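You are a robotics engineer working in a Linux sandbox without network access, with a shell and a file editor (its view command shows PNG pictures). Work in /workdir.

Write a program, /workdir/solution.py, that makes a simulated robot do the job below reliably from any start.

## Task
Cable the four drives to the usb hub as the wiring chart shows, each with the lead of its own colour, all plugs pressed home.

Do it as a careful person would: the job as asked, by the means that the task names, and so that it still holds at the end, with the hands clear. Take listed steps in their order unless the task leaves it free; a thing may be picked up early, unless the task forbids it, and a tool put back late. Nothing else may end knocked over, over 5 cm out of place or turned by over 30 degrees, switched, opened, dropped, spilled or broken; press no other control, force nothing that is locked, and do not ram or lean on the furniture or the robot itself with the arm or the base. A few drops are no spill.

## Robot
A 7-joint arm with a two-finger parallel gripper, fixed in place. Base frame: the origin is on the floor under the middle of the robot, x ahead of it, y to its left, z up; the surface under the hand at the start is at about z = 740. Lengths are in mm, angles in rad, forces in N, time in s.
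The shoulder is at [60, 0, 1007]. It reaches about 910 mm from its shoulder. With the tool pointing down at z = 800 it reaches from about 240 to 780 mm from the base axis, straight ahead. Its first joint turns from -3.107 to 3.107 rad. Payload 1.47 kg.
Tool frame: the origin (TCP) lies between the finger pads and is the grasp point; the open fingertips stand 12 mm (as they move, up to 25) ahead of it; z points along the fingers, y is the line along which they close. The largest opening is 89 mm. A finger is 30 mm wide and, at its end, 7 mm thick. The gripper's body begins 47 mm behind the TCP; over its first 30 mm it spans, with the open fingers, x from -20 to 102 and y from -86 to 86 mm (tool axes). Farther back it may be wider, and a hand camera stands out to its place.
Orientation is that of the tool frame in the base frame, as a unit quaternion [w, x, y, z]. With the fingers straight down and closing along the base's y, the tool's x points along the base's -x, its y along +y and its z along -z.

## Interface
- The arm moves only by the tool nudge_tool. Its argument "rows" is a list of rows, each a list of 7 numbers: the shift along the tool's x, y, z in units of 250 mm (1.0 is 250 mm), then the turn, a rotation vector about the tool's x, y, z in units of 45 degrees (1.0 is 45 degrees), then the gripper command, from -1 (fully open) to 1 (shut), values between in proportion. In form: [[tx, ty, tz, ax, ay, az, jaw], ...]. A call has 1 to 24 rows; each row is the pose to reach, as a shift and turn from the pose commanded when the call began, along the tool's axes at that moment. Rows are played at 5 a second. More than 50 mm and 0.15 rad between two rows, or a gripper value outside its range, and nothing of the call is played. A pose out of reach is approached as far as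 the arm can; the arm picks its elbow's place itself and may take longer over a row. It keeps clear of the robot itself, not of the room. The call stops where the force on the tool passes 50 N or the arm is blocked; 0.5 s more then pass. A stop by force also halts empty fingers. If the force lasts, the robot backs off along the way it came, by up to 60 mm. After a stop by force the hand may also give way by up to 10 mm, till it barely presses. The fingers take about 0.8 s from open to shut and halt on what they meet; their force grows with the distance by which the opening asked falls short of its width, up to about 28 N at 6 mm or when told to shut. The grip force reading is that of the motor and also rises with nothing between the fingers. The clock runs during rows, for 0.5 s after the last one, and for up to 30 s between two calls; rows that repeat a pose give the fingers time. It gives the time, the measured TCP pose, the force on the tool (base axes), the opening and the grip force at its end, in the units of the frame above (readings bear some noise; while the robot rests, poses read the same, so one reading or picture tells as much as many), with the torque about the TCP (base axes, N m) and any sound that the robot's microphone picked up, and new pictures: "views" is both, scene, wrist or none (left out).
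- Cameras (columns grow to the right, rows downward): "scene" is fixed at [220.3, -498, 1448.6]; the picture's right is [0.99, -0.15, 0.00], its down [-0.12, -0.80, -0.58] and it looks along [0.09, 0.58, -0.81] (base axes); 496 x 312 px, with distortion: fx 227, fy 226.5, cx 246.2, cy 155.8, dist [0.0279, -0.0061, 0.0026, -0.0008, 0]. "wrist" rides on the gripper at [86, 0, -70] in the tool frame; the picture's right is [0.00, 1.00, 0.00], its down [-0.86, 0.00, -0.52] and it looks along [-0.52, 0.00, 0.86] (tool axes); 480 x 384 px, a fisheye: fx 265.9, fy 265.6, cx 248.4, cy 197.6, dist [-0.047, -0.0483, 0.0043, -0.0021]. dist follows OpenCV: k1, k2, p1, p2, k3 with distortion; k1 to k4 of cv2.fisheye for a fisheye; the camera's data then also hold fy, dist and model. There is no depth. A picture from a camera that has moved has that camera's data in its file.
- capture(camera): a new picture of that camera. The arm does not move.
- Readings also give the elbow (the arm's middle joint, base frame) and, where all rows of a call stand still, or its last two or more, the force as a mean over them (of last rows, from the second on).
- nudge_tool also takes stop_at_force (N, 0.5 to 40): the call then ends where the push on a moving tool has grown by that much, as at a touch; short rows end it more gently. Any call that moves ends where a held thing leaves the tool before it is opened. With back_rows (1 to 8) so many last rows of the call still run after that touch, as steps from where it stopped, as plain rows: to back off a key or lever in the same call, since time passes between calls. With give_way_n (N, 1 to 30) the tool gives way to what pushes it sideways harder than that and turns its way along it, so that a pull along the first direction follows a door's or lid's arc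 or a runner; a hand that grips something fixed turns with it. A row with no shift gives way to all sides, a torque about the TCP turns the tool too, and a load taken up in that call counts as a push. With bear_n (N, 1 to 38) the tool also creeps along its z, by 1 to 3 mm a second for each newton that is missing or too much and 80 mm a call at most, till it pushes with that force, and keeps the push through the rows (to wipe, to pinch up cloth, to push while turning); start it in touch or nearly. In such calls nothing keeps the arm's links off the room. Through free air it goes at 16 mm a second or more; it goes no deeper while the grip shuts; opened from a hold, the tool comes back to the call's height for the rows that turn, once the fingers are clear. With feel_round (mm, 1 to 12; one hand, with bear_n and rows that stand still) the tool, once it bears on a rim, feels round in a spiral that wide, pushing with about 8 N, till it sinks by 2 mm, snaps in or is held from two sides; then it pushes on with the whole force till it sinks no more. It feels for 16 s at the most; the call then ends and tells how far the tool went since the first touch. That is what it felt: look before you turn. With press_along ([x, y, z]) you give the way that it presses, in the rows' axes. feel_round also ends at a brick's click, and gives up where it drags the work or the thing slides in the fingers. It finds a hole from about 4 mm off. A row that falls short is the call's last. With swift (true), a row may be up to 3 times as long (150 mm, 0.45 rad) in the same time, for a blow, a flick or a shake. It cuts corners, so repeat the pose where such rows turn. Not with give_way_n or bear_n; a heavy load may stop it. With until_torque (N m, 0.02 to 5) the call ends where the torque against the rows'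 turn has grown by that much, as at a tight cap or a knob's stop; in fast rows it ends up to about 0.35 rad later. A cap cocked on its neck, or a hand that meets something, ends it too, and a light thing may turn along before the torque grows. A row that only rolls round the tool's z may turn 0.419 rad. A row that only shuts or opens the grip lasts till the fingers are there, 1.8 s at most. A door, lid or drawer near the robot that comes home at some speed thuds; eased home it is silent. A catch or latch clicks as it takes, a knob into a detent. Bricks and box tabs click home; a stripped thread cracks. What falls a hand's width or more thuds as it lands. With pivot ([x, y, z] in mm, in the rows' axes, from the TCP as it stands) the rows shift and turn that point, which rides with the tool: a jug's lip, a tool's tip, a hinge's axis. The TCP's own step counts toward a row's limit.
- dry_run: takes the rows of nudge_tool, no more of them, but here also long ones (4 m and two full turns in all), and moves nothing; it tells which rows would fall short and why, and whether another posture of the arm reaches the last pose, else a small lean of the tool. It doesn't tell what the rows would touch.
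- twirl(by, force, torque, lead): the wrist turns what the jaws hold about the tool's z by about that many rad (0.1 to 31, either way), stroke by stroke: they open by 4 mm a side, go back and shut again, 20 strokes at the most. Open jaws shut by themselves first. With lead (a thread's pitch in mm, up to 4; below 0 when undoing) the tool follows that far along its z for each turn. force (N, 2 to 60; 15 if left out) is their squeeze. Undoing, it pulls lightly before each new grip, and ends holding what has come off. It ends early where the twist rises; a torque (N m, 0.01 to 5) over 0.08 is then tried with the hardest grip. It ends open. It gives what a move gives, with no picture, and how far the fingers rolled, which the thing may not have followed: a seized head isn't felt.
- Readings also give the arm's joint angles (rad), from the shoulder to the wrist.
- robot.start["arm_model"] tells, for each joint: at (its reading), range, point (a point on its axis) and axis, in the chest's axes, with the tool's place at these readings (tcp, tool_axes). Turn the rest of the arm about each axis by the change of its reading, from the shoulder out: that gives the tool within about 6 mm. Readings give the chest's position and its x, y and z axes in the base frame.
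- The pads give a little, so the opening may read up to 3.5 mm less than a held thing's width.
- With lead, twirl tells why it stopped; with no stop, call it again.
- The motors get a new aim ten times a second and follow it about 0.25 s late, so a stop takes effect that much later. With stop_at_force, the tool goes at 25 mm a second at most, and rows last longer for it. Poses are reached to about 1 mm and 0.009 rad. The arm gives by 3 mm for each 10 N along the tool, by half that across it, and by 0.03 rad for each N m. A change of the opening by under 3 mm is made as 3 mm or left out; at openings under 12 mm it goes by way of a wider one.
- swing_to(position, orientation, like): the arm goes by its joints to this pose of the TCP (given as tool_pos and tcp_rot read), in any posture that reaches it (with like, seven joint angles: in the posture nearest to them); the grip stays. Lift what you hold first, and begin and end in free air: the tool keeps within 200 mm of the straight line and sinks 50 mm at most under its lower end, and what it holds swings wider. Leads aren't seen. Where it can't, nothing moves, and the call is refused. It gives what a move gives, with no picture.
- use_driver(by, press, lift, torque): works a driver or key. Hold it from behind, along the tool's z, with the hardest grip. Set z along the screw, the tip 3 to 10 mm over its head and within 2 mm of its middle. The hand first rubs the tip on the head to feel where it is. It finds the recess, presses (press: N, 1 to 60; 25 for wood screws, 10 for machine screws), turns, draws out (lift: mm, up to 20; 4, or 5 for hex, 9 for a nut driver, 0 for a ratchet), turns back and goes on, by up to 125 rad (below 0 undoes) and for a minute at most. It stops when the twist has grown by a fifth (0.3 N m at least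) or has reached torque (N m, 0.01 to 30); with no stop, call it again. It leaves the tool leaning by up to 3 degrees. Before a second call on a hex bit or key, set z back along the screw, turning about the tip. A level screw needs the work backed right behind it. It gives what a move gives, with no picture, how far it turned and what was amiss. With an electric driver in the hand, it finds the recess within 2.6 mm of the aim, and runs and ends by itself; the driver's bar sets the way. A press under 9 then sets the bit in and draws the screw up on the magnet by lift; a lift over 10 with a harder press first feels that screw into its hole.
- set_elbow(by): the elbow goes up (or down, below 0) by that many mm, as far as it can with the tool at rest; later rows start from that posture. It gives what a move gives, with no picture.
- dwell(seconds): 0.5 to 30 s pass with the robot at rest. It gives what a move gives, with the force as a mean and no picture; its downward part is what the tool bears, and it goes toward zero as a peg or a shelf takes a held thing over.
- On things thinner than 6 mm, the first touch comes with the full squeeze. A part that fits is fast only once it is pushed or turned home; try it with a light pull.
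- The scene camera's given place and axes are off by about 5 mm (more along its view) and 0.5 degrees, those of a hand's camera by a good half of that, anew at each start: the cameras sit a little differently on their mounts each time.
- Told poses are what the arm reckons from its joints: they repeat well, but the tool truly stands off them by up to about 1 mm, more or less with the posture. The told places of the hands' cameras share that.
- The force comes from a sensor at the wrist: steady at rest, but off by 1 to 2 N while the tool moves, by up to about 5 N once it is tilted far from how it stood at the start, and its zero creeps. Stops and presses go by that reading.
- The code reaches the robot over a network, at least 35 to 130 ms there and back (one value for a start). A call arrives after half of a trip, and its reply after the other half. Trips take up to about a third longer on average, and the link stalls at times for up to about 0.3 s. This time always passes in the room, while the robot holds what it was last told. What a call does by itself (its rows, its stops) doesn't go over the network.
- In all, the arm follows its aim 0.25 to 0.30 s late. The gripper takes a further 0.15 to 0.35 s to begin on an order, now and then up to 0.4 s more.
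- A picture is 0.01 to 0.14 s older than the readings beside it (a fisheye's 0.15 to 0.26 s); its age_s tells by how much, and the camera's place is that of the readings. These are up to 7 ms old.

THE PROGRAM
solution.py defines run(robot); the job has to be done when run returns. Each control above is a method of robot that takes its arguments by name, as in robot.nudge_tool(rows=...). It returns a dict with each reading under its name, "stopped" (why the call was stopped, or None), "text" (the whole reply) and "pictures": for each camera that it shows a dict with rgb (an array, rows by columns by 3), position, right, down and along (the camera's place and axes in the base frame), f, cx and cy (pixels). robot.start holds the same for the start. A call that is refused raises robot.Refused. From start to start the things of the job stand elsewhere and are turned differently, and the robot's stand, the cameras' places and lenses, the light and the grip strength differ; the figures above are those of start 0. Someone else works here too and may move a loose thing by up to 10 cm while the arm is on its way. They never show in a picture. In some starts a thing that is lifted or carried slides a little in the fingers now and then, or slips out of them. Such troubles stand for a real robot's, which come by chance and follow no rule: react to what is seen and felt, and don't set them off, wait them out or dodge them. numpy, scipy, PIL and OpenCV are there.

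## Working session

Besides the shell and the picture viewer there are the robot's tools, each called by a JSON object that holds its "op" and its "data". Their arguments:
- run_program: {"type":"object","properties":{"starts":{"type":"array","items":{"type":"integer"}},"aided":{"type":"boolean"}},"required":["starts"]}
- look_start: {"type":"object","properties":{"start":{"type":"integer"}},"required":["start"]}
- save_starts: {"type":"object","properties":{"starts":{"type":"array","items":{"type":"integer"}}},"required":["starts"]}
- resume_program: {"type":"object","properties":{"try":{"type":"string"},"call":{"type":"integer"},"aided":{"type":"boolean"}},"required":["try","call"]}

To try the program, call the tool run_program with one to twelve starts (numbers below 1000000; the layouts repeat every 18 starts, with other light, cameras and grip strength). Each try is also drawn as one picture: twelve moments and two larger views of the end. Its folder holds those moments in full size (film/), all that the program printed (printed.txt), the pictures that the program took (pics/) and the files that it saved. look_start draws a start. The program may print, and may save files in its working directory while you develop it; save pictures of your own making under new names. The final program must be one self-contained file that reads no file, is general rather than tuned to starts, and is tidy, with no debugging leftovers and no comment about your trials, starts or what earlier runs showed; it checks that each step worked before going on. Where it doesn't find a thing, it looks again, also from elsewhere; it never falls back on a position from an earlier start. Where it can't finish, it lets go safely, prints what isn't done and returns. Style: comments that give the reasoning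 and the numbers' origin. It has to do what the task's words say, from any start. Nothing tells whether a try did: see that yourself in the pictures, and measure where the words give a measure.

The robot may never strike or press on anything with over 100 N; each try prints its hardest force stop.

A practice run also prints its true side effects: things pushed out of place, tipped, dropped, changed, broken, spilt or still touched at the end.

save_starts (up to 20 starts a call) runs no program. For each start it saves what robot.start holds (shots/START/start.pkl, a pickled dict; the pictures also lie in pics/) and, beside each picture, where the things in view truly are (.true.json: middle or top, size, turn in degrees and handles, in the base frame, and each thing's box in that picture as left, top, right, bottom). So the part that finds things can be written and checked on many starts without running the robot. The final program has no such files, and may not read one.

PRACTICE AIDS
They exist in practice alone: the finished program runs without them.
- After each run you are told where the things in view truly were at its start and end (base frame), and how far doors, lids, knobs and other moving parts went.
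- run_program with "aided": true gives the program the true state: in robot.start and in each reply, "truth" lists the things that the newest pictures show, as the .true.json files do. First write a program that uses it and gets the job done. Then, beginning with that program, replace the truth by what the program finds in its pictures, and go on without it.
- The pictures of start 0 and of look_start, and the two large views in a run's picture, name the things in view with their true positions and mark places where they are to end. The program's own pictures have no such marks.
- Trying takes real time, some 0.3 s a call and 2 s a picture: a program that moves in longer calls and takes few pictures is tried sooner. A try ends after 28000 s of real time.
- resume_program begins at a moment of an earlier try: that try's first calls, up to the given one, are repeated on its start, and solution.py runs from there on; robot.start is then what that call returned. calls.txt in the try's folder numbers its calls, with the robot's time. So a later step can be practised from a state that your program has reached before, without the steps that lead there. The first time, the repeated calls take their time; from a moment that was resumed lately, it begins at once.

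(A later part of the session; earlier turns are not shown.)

View /workdir/v/m.png

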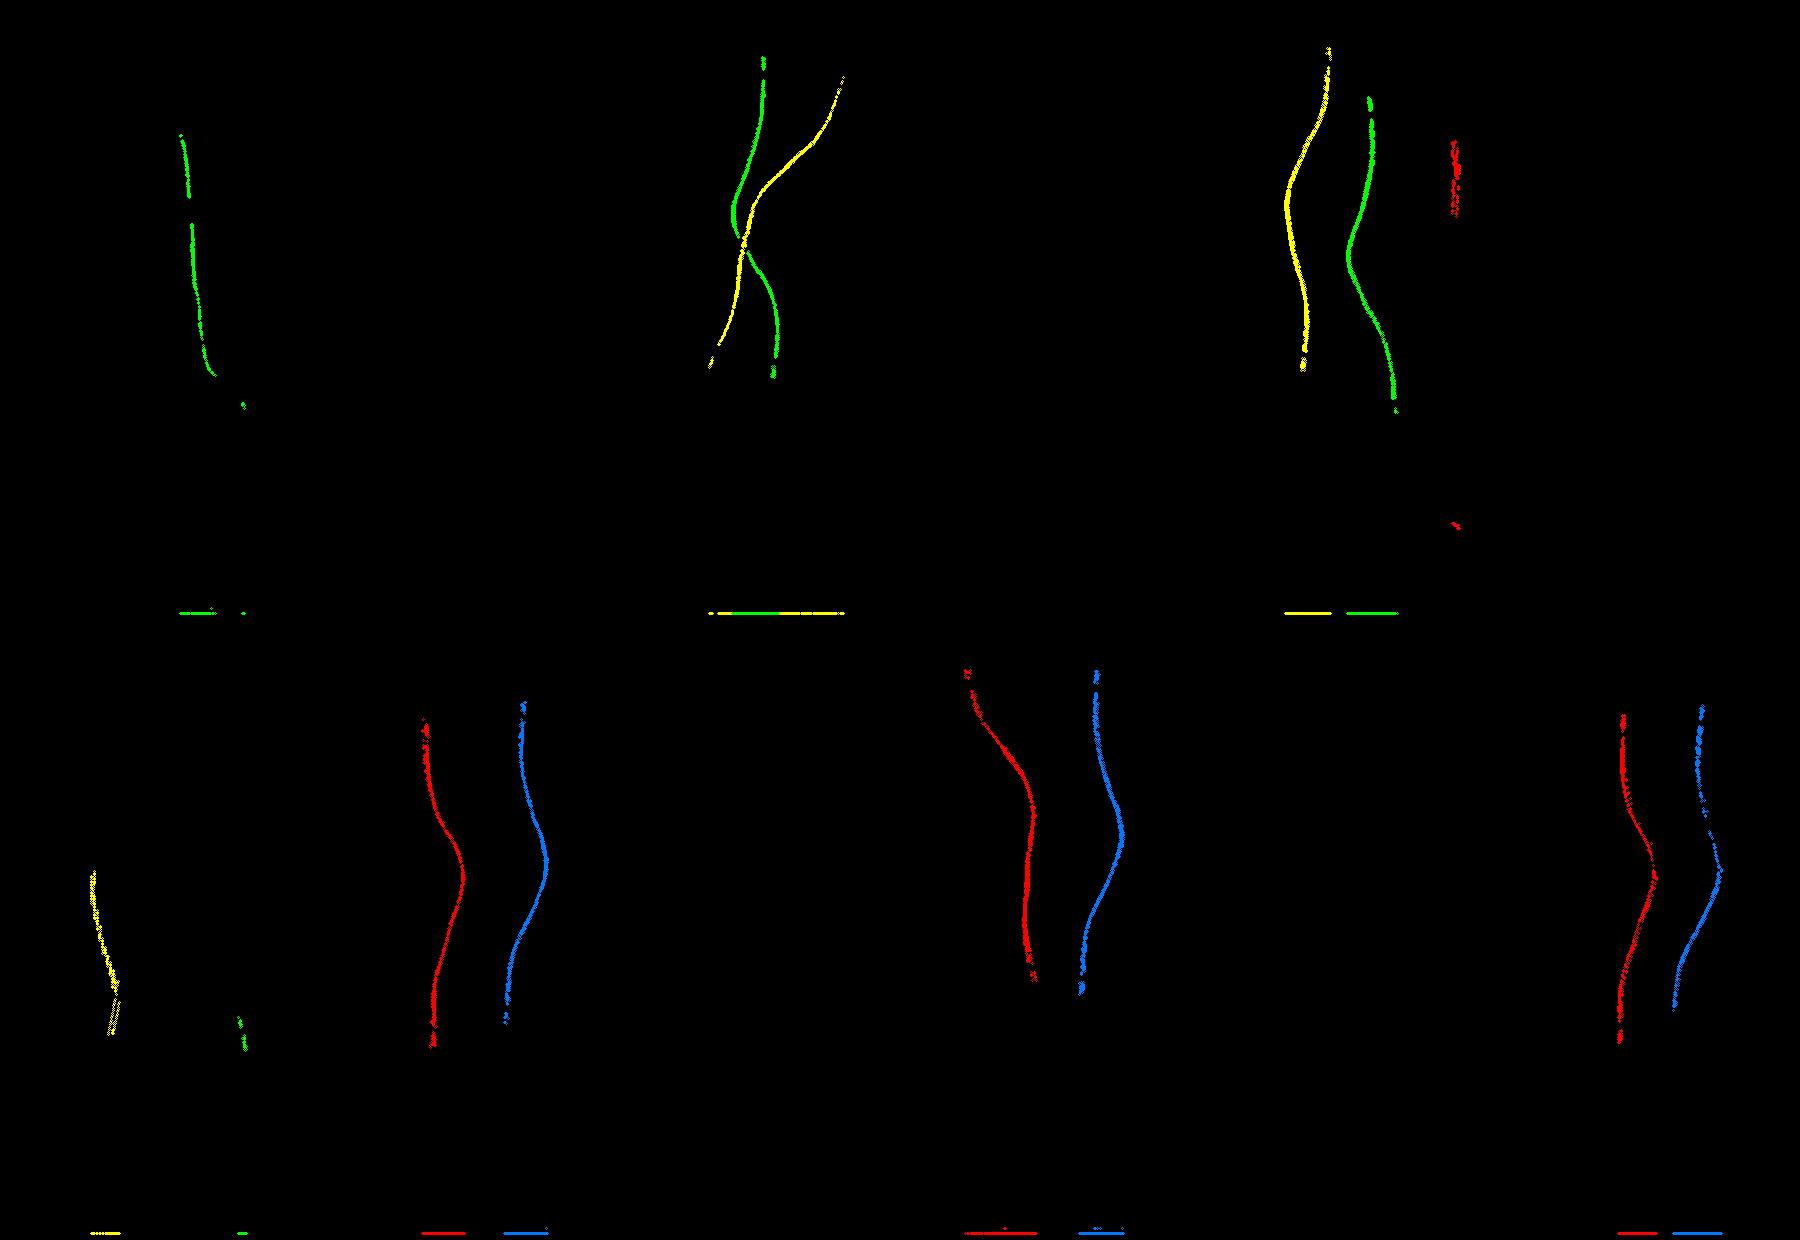

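```bash
cd /workdir && wc -l src/* dev/* && cat src/a_head.py
```

```text
  139 src/a_head.py
  192 src/b_view.py
  297 src/c_bench.py
  118 src/d_arm.py
   87 dev/base0.py
   26 dev/devtail.py
   22 dev/e1.py
   18 dev/e2.py
   24 dev/e3.py
   29 dev/e4.py
   24 dev/e5.py
   25 dev/e6.py
   22 dev/e7.py
   29 dev/e8.py
   21 dev/e9.py
   31 dev/lib.py
   14 dev/mos.py
   16 dev/t1.py
   46 dev/t2.py
   17 dev/t3.py
    8 dev/t4.py
   24 dev/t5.py
 1229 total
"""Cable four drives to a USB hub as the wiring chart shows."""
import itertools

import cv2
import numpy as np
from scipy.optimize import least_squares
from scipy.spatial import cKDTree
from scipy.spatial.transform import Rotation
from scipy.special import erf

UP = np.array([0.0, 0.0, 1.0])
COLOURS = ("red", "yellow", "green", "blue")

# Sizes of the things (mm), measured in close pictures and by touch.
TABLE_Z = 740.0                             # as told; refined from the ports' height
HUB_SIZE = (176.0, 90.0, 48.0)
HUB_MIDDLE = 4.5                            # the hub's middle lies so far behind its ports
DRIVE_SIZE = (21.0, 112.0, 90.0)            # the height is that over the table
RACK_SIZE = (176.0, 124.0, 40.0)
BANK_MIDDLE = 32.3                          # the drives' middle lies so far behind their ports
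PORT_X = np.array([-63.0, -21.0, 21.0, 63.0])   # same pitch on the hub and on the bank
DIGIT_Y, DIGIT_HEIGHT = -26.0, 14.5         # the numbers printed before the hub's ports
SHELL, BODY, RELIEF = 9.0, 25.0, 10.0       # a plug's three parts, from its tip
PLUG_LENGTH = SHELL + BODY + RELIEF
PLUG_WIDTH, PLUG_THICK = 16.0, 9.0
# A plug's axes start at its tip: x is the way it points, y its width, z its thickness.
PLUG_MIDDLE = np.array([-SHELL - BODY / 2, 0.0, 0.0])
PLUG_TAIL = np.array([-PLUG_LENGTH, 0.0, 0.0])
CABLE_RADIUS = 2.0

# The hand, in tool axes.
FINGER_TIP, FINGER_HALF = 24.8, 15.0        # fingertips at small openings; half a finger's width
FULL_GAP = 89.0
CAMERA_AT = np.array([86.0, 0.0, -70.0])
CAMERA_ALONG = np.array([-0.517, 0.0, 0.856])


class Trouble(Exception):
    """A step did not work; the text says what was seen or felt."""


# ---------------------------------------------------------------- geometry

def unit(v):
    v = np.asarray(v, float)
    return v / (np.linalg.norm(v, axis=-1, keepdims=True) + 1e-12)


def turn(rotation_vector):
    return Rotation.from_rotvec(rotation_vector).as_matrix()


def level(heading):
    return np.array([np.cos(heading), np.sin(heading), 0.0])


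def heading_of(v):
    return float(np.arctan2(v[1], v[0]))


def wrap(angle):
    return (angle + np.pi) % (2 * np.pi) - np.pi


def leaning(heading, lean):
    """Tool axes with the camera toward `heading`, the fingers `lean` degrees from down toward it."""
    ahead, a = level(heading), np.radians(lean)
    x, z = ahead * np.cos(a) + UP * np.sin(a), ahead * np.sin(a) - UP * np.cos(a)
    return np.column_stack([x, np.cross(z, x), z])


class Pose:
    """A place p and axes R (its columns x, y, z)."""

    def __init__(self, p, R):
        self.p, self.R = np.array(p, float), np.array(R, float)
        self.x, self.y, self.z = self.R.T

    @staticmethod
    def flat(p, heading):
        return Pose(p, np.column_stack([level(heading), level(heading + np.pi / 2), UP]))

    def at(self, local):
        return np.asarray(local, float) @ self.R.T + self.p

    def local(self, points):
        return (np.asarray(points, float) - self.p) @ self.R

    def shifted(self, by):
        return Pose(self.p + by, self.R)

    def inverse(self):
        return Pose(-self.R.T @ self.p, self.R.T)

    def __matmul__(self, other):
        return Pose(self.at(other.p), self.R @ other.R)


class Box:
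    """The space from `low` to `high` in the axes of `pose`."""

    def __init__(self, low, high, pose=Pose(np.zeros(3), np.eye(3))):
        self.low, self.high, self.pose = np.array(low, float), np.array(high, float), pose

    def distance(self, points):
        """Signed: below zero inside."""
        local = self.pose.local(points)
        out = np.maximum(self.low - local, local - self.high)
        most = np.maximum(np.maximum(out[..., 0], out[..., 1]), out[..., 2])
        out = np.maximum(out, 0)
        return np.sqrt(np.einsum("...i,...i", out, out)) + np.minimum(most, 0)

    def corners(self):
        return self.pose.at(list(itertools.product(*zip(self.low, self.high))))

    def range_from(self, eye, rays, grown):
        """How far each ray goes till it meets the box, made larger by `grown` (inf: it misses)."""
        start, way = self.pose.local(eye), (rays @ self.pose.R).T + 1e-12
        a, b = (self.low - grown - start)[:, None] / way, (self.high + grown - start)[:, None] / way
        enter, leave = np.minimum(a, b).max(axis=0), np.maximum(a, b).min(axis=0)
        return np.where((enter < leave) & (enter > 0), enter, np.inf)


def hand_balls(gap):
    """The hand as balls (x, y, z, radius) in tool axes; the first FINGER_BALLS are the fingers."""
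    def pair(xs, y, zs, radius):
        return [(x, side * y, z, radius) for x in xs for z in zs for side in (-1, 1)]

    return np.array(pair((-11.5, -4, 4, 11.5), gap / 2 + 3.5, (21.3, 13), 3.5)
                    + pair((-9, 0, 9), gap / 2 + 6, (2, -9), 6.5)
                    + pair((-7, 7), gap / 2 + 12, (-21,), 11) + pair((-6, 6), gap / 2 + 26, (-38,), 12)   # knuckles
                    + pair((-12, 12), 46, (-55,), 8) + pair((0,), 14, (-67,), 21) + pair((0,), 40, (-67,), 21)
                    + pair((0,), 24, (-110,), 38) + [(0, 0, z, 43) for z in (-155, -200, -245)]          # wrist
                    + pair((86,), 10, (-72,), 21) + [(65, 0, -110, 16)])                                 # camera


FINGER_BALLS = 28
```

```bash
cd /workdir && cat src/b_view.py
```

```text
# ---------------------------------------------------------------- pictures

class View:
    """One picture with its camera. `mount` corrects the told camera: a shift (mm) and a turn
    (mrad) in its own axes, and its focal length (per mille)."""

    def __init__(self, picture, mount=np.zeros(7)):
        self.rgb = np.asarray(picture["rgb"])
        self.told = Pose(picture["position"], np.column_stack([picture[k] for k in ("right", "down", "along")]))
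        self.told_focal = np.array([picture["f"], picture.get("fy", picture["f"])])
        self.centre = np.array([picture["cx"], picture["cy"]])
        self.dist = np.array(picture.get("dist", np.zeros(5)), float)
        self.fisheye = picture.get("model") == "fisheye"
        self.grey = self.rgb.astype(np.float32) @ np.float32([0.30, 0.59, 0.11])
        self.paint, self.cable = colour_maps(self.rgb)
        self.depth = self.alike = None              # see Bench.shade
        self.remount(mount)

    def remount(self, mount):
        self.pose = self.told @ Pose(mount[:3], turn(mount[3:6] / 1000))
        self.focal = self.told_focal * (1 + mount[6] / 1000)

    def _radius(self, angle):
        return angle * np.polyval([*self.dist[3::-1], 1.0], angle * angle)

    def project(self, points):
        """Pixels of points; those outside the lens's field land far outside the picture."""
        x, y, z = np.moveaxis(self.pose.local(points), -1, 0)
        side = np.hypot(x, y) + 1e-9
        angle = np.arctan2(side, z)
        if self.fisheye:
            gain = self._radius(angle) / side
            u, v = x * gain, y * gain
        else:
            k1, k2, p1, p2, k3 = self.dist
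            x, y = x / np.maximum(z, 1), y / np.maximum(z, 1)
            r2 = x * x + y * y
            gain = 1 + r2 * (k1 + r2 * (k2 + r2 * k3))
            u = x * gain + 2 * p1 * x * y + p2 * (r2 + 2 * x * x)
            v = y * gain + 2 * p2 * x * y + p1 * (r2 + 2 * y * y)
        pixels = np.stack([u, v], axis=-1) * self.focal + self.centre
        return np.where((angle < 1.05)[..., None], pixels, -1000.0)    # the fisheye's rim

    def rays(self, pixels):
        """Directions of the hand camera's pixels."""
        flat = (np.asarray(pixels, float) - self.centre) / self.focal
        angles = np.linspace(0, 1.25, 500)
        angle = np.interp(np.linalg.norm(flat, axis=-1), self._radius(angles), angles)[..., None]
        return np.concatenate([unit(flat) * np.sin(angle), np.cos(angle)], axis=-1) @ self.pose.R.T

    def lookup(self, points):
        """Row and column of each point, and whether the camera has a free sight of it."""
        pixels = np.rint(self.project(points)).astype(int)
        inside = np.clip(pixels, 0, np.array(self.grey.shape[::-1]) - 1)
        row, column = inside[..., 1], inside[..., 0]
        nearer = np.linalg.norm(points - self.pose.p, axis=-1) < self.depth[row, column]
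        return row, column, nearer & (pixels == inside).all(axis=-1)

    def pixel_size(self, point):
        return np.linalg.norm(point - self.pose.p) / self.focal[0]

    def flatten(self, image, plane, half_x, half_y, step):
        """`image` as it lies on the x-y plane of `plane`: columns along x, rows along y."""
        x, y = np.meshgrid(ticks(half_x, step), ticks(half_y, step))
        pixels = self.project(plane.at(np.stack([x, y, 0 * x], axis=-1))).astype(np.float32)
        return cv2.remap(image, pixels[..., 0], pixels[..., 1], cv2.INTER_LINEAR)


def ticks(half, step):
    n = int(round(half / step))
    return np.arange(-n, n + 1) * step


def colour_maps(rgb):
    """Two maps for each of COLOURS: how surely a pixel has that paint (0 to 1), and whether it may
    be cable. Both go by ratios of channels, which do not change in shade."""
    image = rgb.astype(np.float32) + 4              # keeps the grain of black things colourless
    lit = image[::3, ::3][image[::3, ::3].min(axis=2) > 70]
    if len(lit):                                    # most of the room is grey: take out the cast
        image /= np.median(lit / lit.mean(axis=1, keepdims=True), axis=0) ** 0.7
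    r, g, b = np.moveaxis(np.log(cv2.GaussianBlur(image, (0, 0), 0.5)), -1, 0)
    # Each bound lies midway between the plugs and the likest other thing (mat, card, floor).
    margins = (np.minimum(r - g - 0.55, r - b - 0.45),
               np.minimum(np.minimum(r, g) - b - 0.60, 2 * (0.45 - np.abs(r - g - 0.1))),
               np.minimum(g - r - 0.50, 2 * (g - b - 0.05)),
               np.minimum(b - r - 0.75, 2 * (b - g - 0.15)))
    paint = np.clip(0.5 + np.stack(margins, axis=-1) / 0.5, 0, 1).astype(np.float32)
    # A cable is so thin that blur pales it: it counts where it is more tinted than its surroundings.
    tint = (r - (g + b) / 2) + 0.866j * (g - b)
    around = [cv2.medianBlur(np.uint8(np.clip(128 + 100 * part, 0, 255)), 21) / 100 - 1.28
              for part in (tint.real, tint.imag)]
    extra = tint - around[0] - 1j * around[1]
    cable = []
    for hue in np.radians([0, 50, 140, 215]):
        own, added = tint * np.exp(-1j * hue), extra * np.exp(-1j * hue)
        cable.append((own.real > 0.15) & (added.real > 0.22) & (np.abs(np.angle(added)) < 0.43))
    return paint, (np.stack(cable, axis=-1) & (rgb.max(axis=2) > 35)[..., None]) | (paint > 0.5)


def peak(score, step):
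    """The best value of a map and its place from the map's middle, between the samples."""
    row, column = np.unravel_index(np.argmax(score), score.shape)
    place = []
    for line, i in ((score[row], column), (score[:, column], row)):
        between = 0.0
        if 0 < i < len(line) - 1:
            between = 0.5 * (line[i - 1] - line[i + 1]) / (line[i - 1] - 2 * line[i] + line[i + 1] - 1e-9)
        place.append((i + between - (len(line) - 1) / 2) * step)
    return float(score[row, column]), np.array([*place, 0.0])


def best_turn(guess, degrees, score_map, step):
    """Search a pattern on the level plane `guess`, turned by each of `degrees`: (score, pose)."""
    found = []
    for angle in degrees:
        plane = Pose(guess.p, turn(UP * np.radians(angle)) @ guess.R)
        score, place = peak(score_map(plane), step)
        found.append((score, Pose(plane.at(place), plane.R)))
    return max(found, key=lambda f: f[0])


def find_bank(view, guess, reach, degrees):
    """Four bars side by side, one of each colour. The pose is that of their row of ports."""
    step = 3.0

    def score_map(plane):
        bars = cv2.blur(view.flatten(view.paint, plane, reach + 80, reach + 60, step),
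                        (int(DRIVE_SIZE[0] / step), int(DRIVE_SIZE[1] / step)))
        slots = np.max([np.roll(bars, -int(x / step), axis=1) for x in PORT_X], axis=0)
        return slots.prod(axis=2) ** 0.25

    score, middle = best_turn(guess.shifted(guess.y * BANK_MIDDLE), degrees, score_map, step)
    return score, middle.shifted(-middle.y * BANK_MIDDLE)


def digit_picture(digit, height, step, half_x, half_y):
    """A white digit on black, laid out as View.flatten gives it."""
    fine = 4
    size = (len(ticks(half_x, step)), len(ticks(half_y, step)))
    sheet = np.zeros((300, 300), np.uint8)
    cv2.putText(sheet, str(digit), (60, 240), cv2.FONT_HERSHEY_SIMPLEX, 8, 255, 32)
    x, y, w, h = cv2.boundingRect(sheet)
    scale = fine * height / step / h
    warp = [[scale, 0, fine * size[0] / 2 - scale * (x + w / 2)], [0, -scale, fine * size[1] / 2 + scale * (y + h / 2)]]
    large = cv2.warpAffine(sheet, np.array(warp), (fine * size[0], fine * size[1]))
    return cv2.GaussianBlur(cv2.resize(large, size, interpolation=cv2.INTER_AREA).astype(np.float32), (0, 0), 1.0)


def find_hub(view, guess, reach, degrees):
    """The numbers 1 to 4 in a row. The pose is that of the row of ports, x from 1 to 4."""
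    step = 1.0
    pattern = np.hstack([digit_picture(d, DIGIT_HEIGHT, step, 21, 12)[:, :-1] for d in (1, 2, 3, 4)])[:, 9:-8]
    plain = view.grey * (1 - 0.6 * view.paint.max(axis=2))      # bright leads are no digits

    def score_map(plane):
        flat = cv2.GaussianBlur(view.flatten(plain, plane, reach + 75, reach + 12, step), (0, 0), 0.7)
        return cv2.matchTemplate(flat, pattern, cv2.TM_CCOEFF_NORMED)

    score, digits = best_turn(guess.shifted(guess.y * DIGIT_Y), degrees, score_map, step)
    return score, digits.shifted(-digits.y * DIGIT_Y)


def port_map(view, plane, reach, step):
    """How well a port explains the picture round each place within `reach` (0 to 1). A port is a
    13 x 5.5 mm slot in a thin rim; either may glint or be dark, so both brightnesses are free."""
    half_x, half_y = 6.0, 10.0
    x, y = np.meshgrid(ticks(half_x, step), ticks(half_y, step))
    blur = 1.3 * view.pixel_size(plane.p)

    def patch(a, b):
        return (erf((a - x) / blur) + erf((a + x) / blur)) * (erf((b - y) / blur) + erf((b + y) / blur))

    shapes = np.stack([1 + 0 * x, x, y, patch(2.75, 6.5), patch(3.5, 7.25)], axis=-1)
    basis = np.linalg.qr(shapes.reshape(-1, 5))[0].T.reshape(5, *x.shape).astype(np.float32)
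    flat = view.flatten(view.grey, plane, half_x + reach, half_y + reach, step)
    flat -= flat.mean()
    parts = [cv2.matchTemplate(flat, b, cv2.TM_CCORR) ** 2 for b in basis]
    whole = cv2.matchTemplate(flat * flat, np.ones_like(basis[0]), cv2.TM_CCORR) - sum(parts[:3])
    return (parts[3] + parts[4]) / (np.maximum(whole, 0) + 2.0 * x.size)     # the sum is for the grain


def port_pose(row, index):
    return row.shifted(row.x * PORT_X[index])


def find_ports(view, guess, indices, reach, degrees):
    """The pose of a row of ports from those of them that are named."""
    step = 0.5
    return best_turn(guess, degrees, lambda plane: np.mean(
        [port_map(view, port_pose(plane, i), reach, step) for i in indices], axis=0), step)
```

```bash
cd /workdir && cat src/c_bench.py
```

```text
# ---------------------------------------------------------------- what is on the table

def sight_ports(view, row, indices, reach):
    """{index: place} of those ports of a row that the view shows clearly within `reach`."""
    _, row = find_ports(view, row, indices, reach, [0])
    seen = {}
    for i in indices:
        port = port_pose(row, i)
        score, place = peak(port_map(view, port, 2.5, 0.25), 0.25)
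        if score > 0.55 and np.abs(place).max() < 2.3:      # plain surfaces and print score under 0.4
            seen[i] = port.at(place)
    return seen


def calibrate(views, rows):
    """Fit the camera's mount, the two rows of ports and the table's height to views from several
    sides. Gives these and the median miss in pixels."""
    sightings = [(view, name, sight_ports(view, row, range(4), 12)) for view in views for name, row in rows.items()]
    sightings = [(view, name, list(seen), view.project(list(seen.values()))) for view, name, seen in sightings if seen]
    if len(sightings) < 6:
        raise Trouble("too few ports were seen to calibrate the camera")

    def rows_of(x):
        return {name: Pose.flat(row.p + [*x[8 + 3 * k:10 + 3 * k], x[7]], heading_of(row.x) + x[10 + 3 * k] / 100)
                for k, (name, row) in enumerate(rows.items())}

    def misses(x):
        now = rows_of(x)
        for view in views:
            view.remount(x[:7])
        gaps = [view.project(now[name].p + np.outer(PORT_X[indices], now[name].x)) - pixels
                for view, name, indices, pixels in sightings]
        return np.r_[np.concatenate(gaps).ravel(), x[:7] / [10, 10, 10, 20, 20, 20, 20]]    # told: a few mm, mrad

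    fit = least_squares(misses, np.zeros(14), loss="soft_l1", f_scale=0.5)
    return fit.x[:7], rows_of(fit.x), float(np.median(np.abs(misses(fit.x)[:-7])))


def blobs(view, colour, radius):
    """Rays to the middles of the colour's patches that a disc of `radius` pixels fits in."""
    mask = view.paint[..., colour] > 0.5
    if view.alike is not None:
        mask &= ~view.alike[..., colour]
    core = cv2.distanceTransform(mask.astype(np.uint8), cv2.DIST_L2, 5) >= radius
    _, _, _, middles = cv2.connectedComponentsWithStats(cv2.dilate(core.astype(np.uint8), np.ones((3, 3))))
    return view.rays(middles[1:])


def crossings(views, colour, radius, miss):
    """Places where rays to the colour's patches in two views pass within `miss` of each other."""
    found = []
    for (a, rays_a), (b, rays_b) in itertools.combinations([(v.pose.p, blobs(v, colour, radius(v))) for v in views], 2):
        for u, v in itertools.product(rays_a, rays_b):
            s, t = np.linalg.lstsq(np.column_stack([u, -v]), b - a, rcond=None)[0]
            apart = np.linalg.norm(a + s * u - b - t * v)
            if apart < miss and min(s, t) > 60:
                found.append((apart, (a + s * u + b + t * v) / 2))
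    return [place for _, place in sorted(found, key=lambda f: f[0])]


def read_chart(views, bank):
    """The chart's box, and for each colour the index of its hub port. Each colour's line runs from
    a square (the drive) down to a tab, which stands over the number of its port."""
    tabs, squares = [], []
    for colour in range(4):
        marks = [p for p in crossings(views, colour, lambda view: 3.3, 4)
                 if bank.local(p)[1] > 140 and abs(bank.local(p)[0]) < 280 and bank.local(p)[2] > -55]
        if len(marks) < 2:
            raise Trouble(f"the chart's {COLOURS[colour]} line was not seen")
        tabs.append(min(marks, key=lambda p: p[2]))
        squares.append(max(marks, key=lambda p: p[2]))
    tabs, squares = np.array(tabs), np.array(squares)
    across = np.linalg.svd((tabs - tabs.mean(axis=0)) * [1, 1, 0])[2][0]
    across *= np.sign(across @ bank.x)
    normal = unit(np.cross(across, np.median(squares, axis=0) - np.median(tabs, axis=0)))
    sheet = Pose(tabs.mean(axis=0), np.column_stack([across, np.cross(normal, across), normal]))
    digits = [digit_picture(d, 36, 2.0, 20, 24) for d in (1, 2, 3, 4)]      # 36 mm high, 31 under the tabs
    likeness = np.array([[max(cv2.matchTemplate(view.flatten(view.grey, Pose(tab - 31 * sheet.y, sheet.R), 30, 34, 2.0),
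                                                digit, cv2.TM_CCOEFF_NORMED).max() for view in views)
                          for digit in digits] for tab in tabs])
    ports = max(itertools.permutations(range(4)), key=lambda order: likeness[range(4), order].sum())
    if likeness[range(4), ports].min() < 0.4 or np.ptp(tabs[:, 2]) > 25:
        raise Trouble("the chart's numbers could not be read")
    DBG('chart', likeness.round(2).tolist(), sheet.p, sheet.y)
    return Box((-240, -85, -10), (180, 245, 0), sheet), list(ports)         # the board, from the tabs' middle


def outline_distance(view, plug, pixels):
    """How far (in pixels) each pixel lies outside the outline of the plug's coloured parts."""
    body = Box((-SHELL - BODY, -PLUG_WIDTH / 2, -PLUG_THICK / 2), (-SHELL, PLUG_WIDTH / 2, PLUG_THICK / 2), plug)
    spots = view.project(np.vstack([body.corners(), plug.at([PLUG_MIDDLE, PLUG_TAIL - [2, 0, 0]])]))
    hull = spots[cv2.convexHull(spots[:8].astype(np.float32), returnPoints=False)[:, 0]]
    outward = unit(np.roll(hull, -1, axis=0) - hull)[:, ::-1] * [1, -1]
    to_body = (outward @ pixels.T - (outward * hull).sum(axis=1, keepdims=True)).max(axis=0)
    a, along = spots[8], spots[9] - spots[8]
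    share = np.clip((pixels - a) @ along / (along @ along + 1e-9), 0, 1)
    to_relief = np.hypot(*(pixels - a - np.outer(share, along)).T) - 2.7 / view.pixel_size(plug.p)
    return np.minimum(to_body, to_relief)


class PlugFit:
    """Matches a plug's outline to the paint round one place in several views."""

    def __init__(self, views, colour, place):
        self.windows = []
        for view in views:
            size = view.pixel_size(place)
            offsets = ticks(30 / size, max(1, int(1.2 / size)))
            pixels = np.rint(view.project(place)) + np.stack(np.meshgrid(offsets, offsets), axis=-1).reshape(-1, 2)
            pixels = pixels[((pixels >= 0) & (pixels < view.grey.shape[::-1])).all(axis=1)]
            column, row = pixels.astype(int).T
            paint = view.paint[row, column, colour]
            covered = (paint < 0.5) & np.delete(view.cable[row, column], colour, axis=1).any(axis=1)
            telling = ((view.depth[row, column] > np.linalg.norm(place - view.pose.p))
                       & ~view.alike[row, column, colour] & ~covered)
            if telling.sum() > 0.15 * len(offsets) ** 2:
                self.windows.append((view, pixels[telling], paint[telling]))

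    def _drawn(self, plug, bloat):
        return [np.clip(0.5 + (bloat - outline_distance(view, plug, pixels)) / 2.5, 0, 1)
                for view, pixels, _ in self.windows]

    def overlaps(self, plug, bloat=0.0):
        """Shared area over joint area, for each view that has either."""
        pairs = [(np.minimum(drawn, paint).sum(), np.maximum(drawn, paint).sum())
                 for drawn, (_, _, paint) in zip(self._drawn(plug, bloat), self.windows)]
        return [shared / joint for shared, joint in pairs if joint > 60] or [0.0]

    def refine(self, plug, shifts, turns):
        """The best pose from shifting along and turning about the given base directions, and its
        overlaps. The last unknown is the blur's bloating of the paint."""
        middle = plug.at(PLUG_MIDDLE)
        shifts, turns = np.reshape(shifts, (-1, 3)), np.reshape(turns, (-1, 3))

        def moved(x):
            R = turn(x[len(shifts):-1] @ turns / 15) @ plug.R
            return Pose(middle + x[:len(shifts)] @ shifts - R @ PLUG_MIDDLE, R)

        def misses(x):
            gaps = [drawn - paint for drawn, (_, _, paint) in zip(self._drawn(moved(x), x[-1]), self.windows)]
            return np.concatenate([*gaps, 0.1 * x[:-1], 1.5 * x[-1:]])

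        x = least_squares(misses, np.zeros(len(shifts) + len(turns) + 1), max_nfev=15, ftol=2e-3, x_scale=3.0).x
        return moved(x), self.overlaps(moved(x), np.clip(x[-1], -1.5, 1.5))


def plug_at(middle, heading, dip=0.0, roll=0.0):
    R = Rotation.from_euler("ZYX", [heading, dip, roll]).as_matrix()
    return Pose(middle - R @ PLUG_MIDDLE, R)


class Bench:
    """What is known of the table and the things on it."""

    def __init__(self, rows):
        self.rows = rows                            # "hub", "bank": the pose of its row of ports
        self.table = rows["hub"].p[2] - HUB_SIZE[2]
        self.port_of = {}                           # "hub", "bank": for each colour its port's index
        self.chart = None
        self.seated = set()                         # (colour, row name)
        self.cables = [np.zeros((0, 3)) for _ in COLOURS]

    @property
    def site(self):
        """Axes on the table under the hub's ports: x to the right, y away from the robot."""
        hub, bank = self.rows["hub"], self.rows["bank"]
        return Pose.flat([*hub.p[:2], self.table], heading_of(hub.x + bank.x))

    def port(self, colour, name):
        return port_pose(self.rows[name], self.port_of[name][colour])

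    def drive(self, index):
        w, d, h = DRIVE_SIZE
        return Box((-w / 2, BANK_MIDDLE - d / 2, -h), (w / 2, BANK_MIDDLE + d / 2, 0), port_pose(self.rows["bank"], index))

    def housings(self):
        (w, d, h), (rack_w, rack_d, rack_h) = HUB_SIZE, RACK_SIZE
        return [Box((-w / 2, HUB_MIDDLE - d / 2, -h), (w / 2, HUB_MIDDLE + d / 2, 0), self.rows["hub"]),
                Box((-rack_w / 2, BANK_MIDDLE - rack_d / 2, -DRIVE_SIZE[2]),
                    (rack_w / 2, BANK_MIDDLE + rack_d / 2, rack_h - DRIVE_SIZE[2]), self.rows["bank"])]

    def solids(self):
        half = np.array([PLUG_THICK, PLUG_WIDTH]) / 2
        plugs = [Box((*-half, 0), (*half, BODY + RELIEF), self.port(*seat)) for seat in self.seated]
        return self.housings() + [self.drive(i) for i in range(4)] + plugs + ([self.chart] if self.chart else [])

    def room(self, points):
        """Distance from each point to the nearest solid thing, the table aside."""
        return np.min([box.distance(points) for box in self.solids()], axis=0)

    def ground(self, point):
        """Height of the surface under a point."""
        tops = [box.pose.p[2] for box in [self.housings()[0]] + [self.drive(i) for i in range(4)]
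                if box.distance(np.array([*point[:2], box.pose.p[2] - 5])) < 0]
        return max([self.table] + tops)

    def read_drives(self, view):
        """Which drive has which colour."""
        shares = np.array([view.flatten(view.paint, self.drive(i).pose.shifted(self.rows["bank"].y * 20), 6, 10, 1.0)
                           .mean(axis=(0, 1)) for i in range(4)])
        self.port_of["bank"] = shares.argmax(axis=0).tolist()
        if sorted(self.port_of["bank"]) != [0, 1, 2, 3]:
            raise Trouble("the drives' colours could not be told apart")

    def shade(self, view, tool, gap):
        """Note in the view how far each pixel sees (depth), and where a drive or the chart has the
        colour of a lead (alike)."""
        height, width = view.grey.shape
        grid = np.stack(np.meshgrid(np.arange(0.5, width, 2), np.arange(0.5, height, 2)), axis=-1)
        rays = view.rays(grid.reshape(-1, 2))

        def reach(boxes, grown):
            ranges = np.min([box.range_from(view.pose.p, rays, grown) for box in boxes], axis=0)
            return np.minimum(ranges, 1e4).astype(np.float32)

        def whole(values):
            return cv2.resize(values.reshape(grid.shape[:2]), (width, height), interpolation=cv2.INTER_NEAREST)

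        hand = [Box((-20, -60, -100), (20, 60, -47), tool)]
        for side, (thick, end) in itertools.product((-1, 1), ((7.5, FINGER_TIP), (12, 4), (22, -16), (45, -28))):
            inner, outer = sorted((side * gap / 2, side * (gap / 2 + thick)))
            hand.append(Box((-FINGER_HALF, inner, -50), (FINGER_HALF, outer, end), tool))
        drives = [reach([self.drive(i)], 2.5) for i in self.port_of["bank"]]
        chart = reach([self.chart], 0)
        depth = np.min([reach(hand, 1) - 8, reach(self.housings(), 1), chart, *drives], axis=0) + 8
        view.depth = whole(depth * (rays @ view.pose.z > np.cos(0.98)))
        view.alike = np.stack([whole(np.minimum(drive, chart)) < 1e3 for drive in drives], axis=-1)

    def trace_cable(self, views, colour):
        """Points of a lead. Each of its pixels is tried at all heights; a height holds where no
        other view sees bare ground there and at least one sees the lead too."""
        heights = self.table + np.arange(CABLE_RADIUS, 250, 2.5)
        masks = [view.cable[..., colour] & ~view.alike[..., colour] & (view.depth > 140) for view in views]
        anything = [cv2.dilate(view.cable.any(axis=2).astype(np.uint8), np.ones((3, 3))) > 0 for view in views]
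        found = [np.zeros((0, 3))]
        for view, mask in zip(views, masks):
            inward = cv2.distanceTransform(mask.astype(np.uint8), cv2.DIST_L2, 3)
            spine = np.argwhere((inward > 1.2) & (inward >= cv2.dilate(inward, np.ones((3, 3)))))
            rays = view.rays(spine[::1 + len(spine) // 400, ::-1])
            rays = rays[rays[:, 2] < -0.3]
            ranges = (heights - view.pose.p[2]) / rays[:, 2:]
            points = view.pose.p + rays[:, None] * ranges[..., None]
            votes = np.where(ranges > 60, 0, -9)
            for other, own, any_colour in zip(views, masks, anything):
                if other is not view:
                    row, column, seen = other.lookup(points)
                    votes += seen * (own[row, column] - 9 * ~any_colour[row, column])
            best = (votes == votes.max(axis=1, keepdims=True)) & (votes > 0)
            first, last = best.argmax(axis=1), len(heights) - 1 - best[:, ::-1].argmax(axis=1)
            lying = best[:, 0] | best[:, 1]
            sure = best.any(axis=1) & (lying | (last - first <= 8))
            found.append(points[np.arange(len(rays)), np.where(lying, 0, (first + last) // 2)][sure])
        points = np.vstack(found)
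        return points[cKDTree(points).query_ball_point(points, 6.0, return_length=True) >= 6]    # no stray specks

    def settle(self, fit, plug):
        """Refine a plug's pose. One that is about flat on the ground is taken as lying so, which
        is surer than the pictures' depth."""
        free, overlaps = fit.refine(plug, np.eye(3), np.eye(3))
        middle = free.at(PLUG_MIDDLE)
        rest = self.ground(middle) + PLUG_THICK / 2
        if middle[2] < rest + 4:
            flat, flat_overlaps = fit.refine(plug_at([*middle[:2], rest], heading_of(free.x)), np.eye(3)[:2], UP)
            if np.mean(flat_overlaps) > np.mean(overlaps) - 0.035:
                return flat, flat_overlaps
        return free, overlaps

    def find_plugs(self, views, colour):
        """The loose plugs of one colour that the views show, the surest first."""
        def radius(view):                           # wider than the cable, thinner than a plug
            return 3.0 * view.focal[0] / (1.15 * (view.pose.p[2] - self.table))

        places = crossings(views, colour, radius, 7)
        for view in views:
            places += [view.pose.p + ray * (self.table + 5 - view.pose.p[2]) / ray[2]
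                       for ray in blobs(view, colour, radius(view)) if ray[2] < -0.3]
        tried = [self.port(c, name).p + UP * BODY / 2 for c, name in self.seated if c == colour]
        found = []
        for place in places:
            x, y, z = self.site.local(place)
            if abs(x) > 420 or not -250 < y < 420 or z < -60 or any(np.linalg.norm(place - p) < 14 for p in tried):
                continue
            fit = PlugFit(views, colour, place)
            starts = [plug_at(place, heading, dip, roll) for heading in np.radians(range(0, 360, 30))
                      for dip, roll in ((0, 0), (0, 1.5), (0.6, 0), (1.2, 0))]
            start = max(starts, key=lambda plug: np.mean(fit.overlaps(plug)))
            if np.mean(fit.overlaps(start)) < 0.4:
                continue
            plug, overlaps = self.settle(fit, start)
            tried.append(place)
            fresh = all(np.linalg.norm(plug.at(PLUG_MIDDLE) - other.at(PLUG_MIDDLE)) > 12 for _, other in found)
            if fresh and len(overlaps) >= 2 and np.mean(overlaps) > 0.62:
                found.append((np.mean(overlaps) + 0.05 * len(overlaps), plug))
            DBG('  plug?', COLOURS[colour], self.site.local(place), np.round(overlaps, 2).tolist())
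        return [plug for _, plug in sorted(found, key=lambda f: -f[0])]
```

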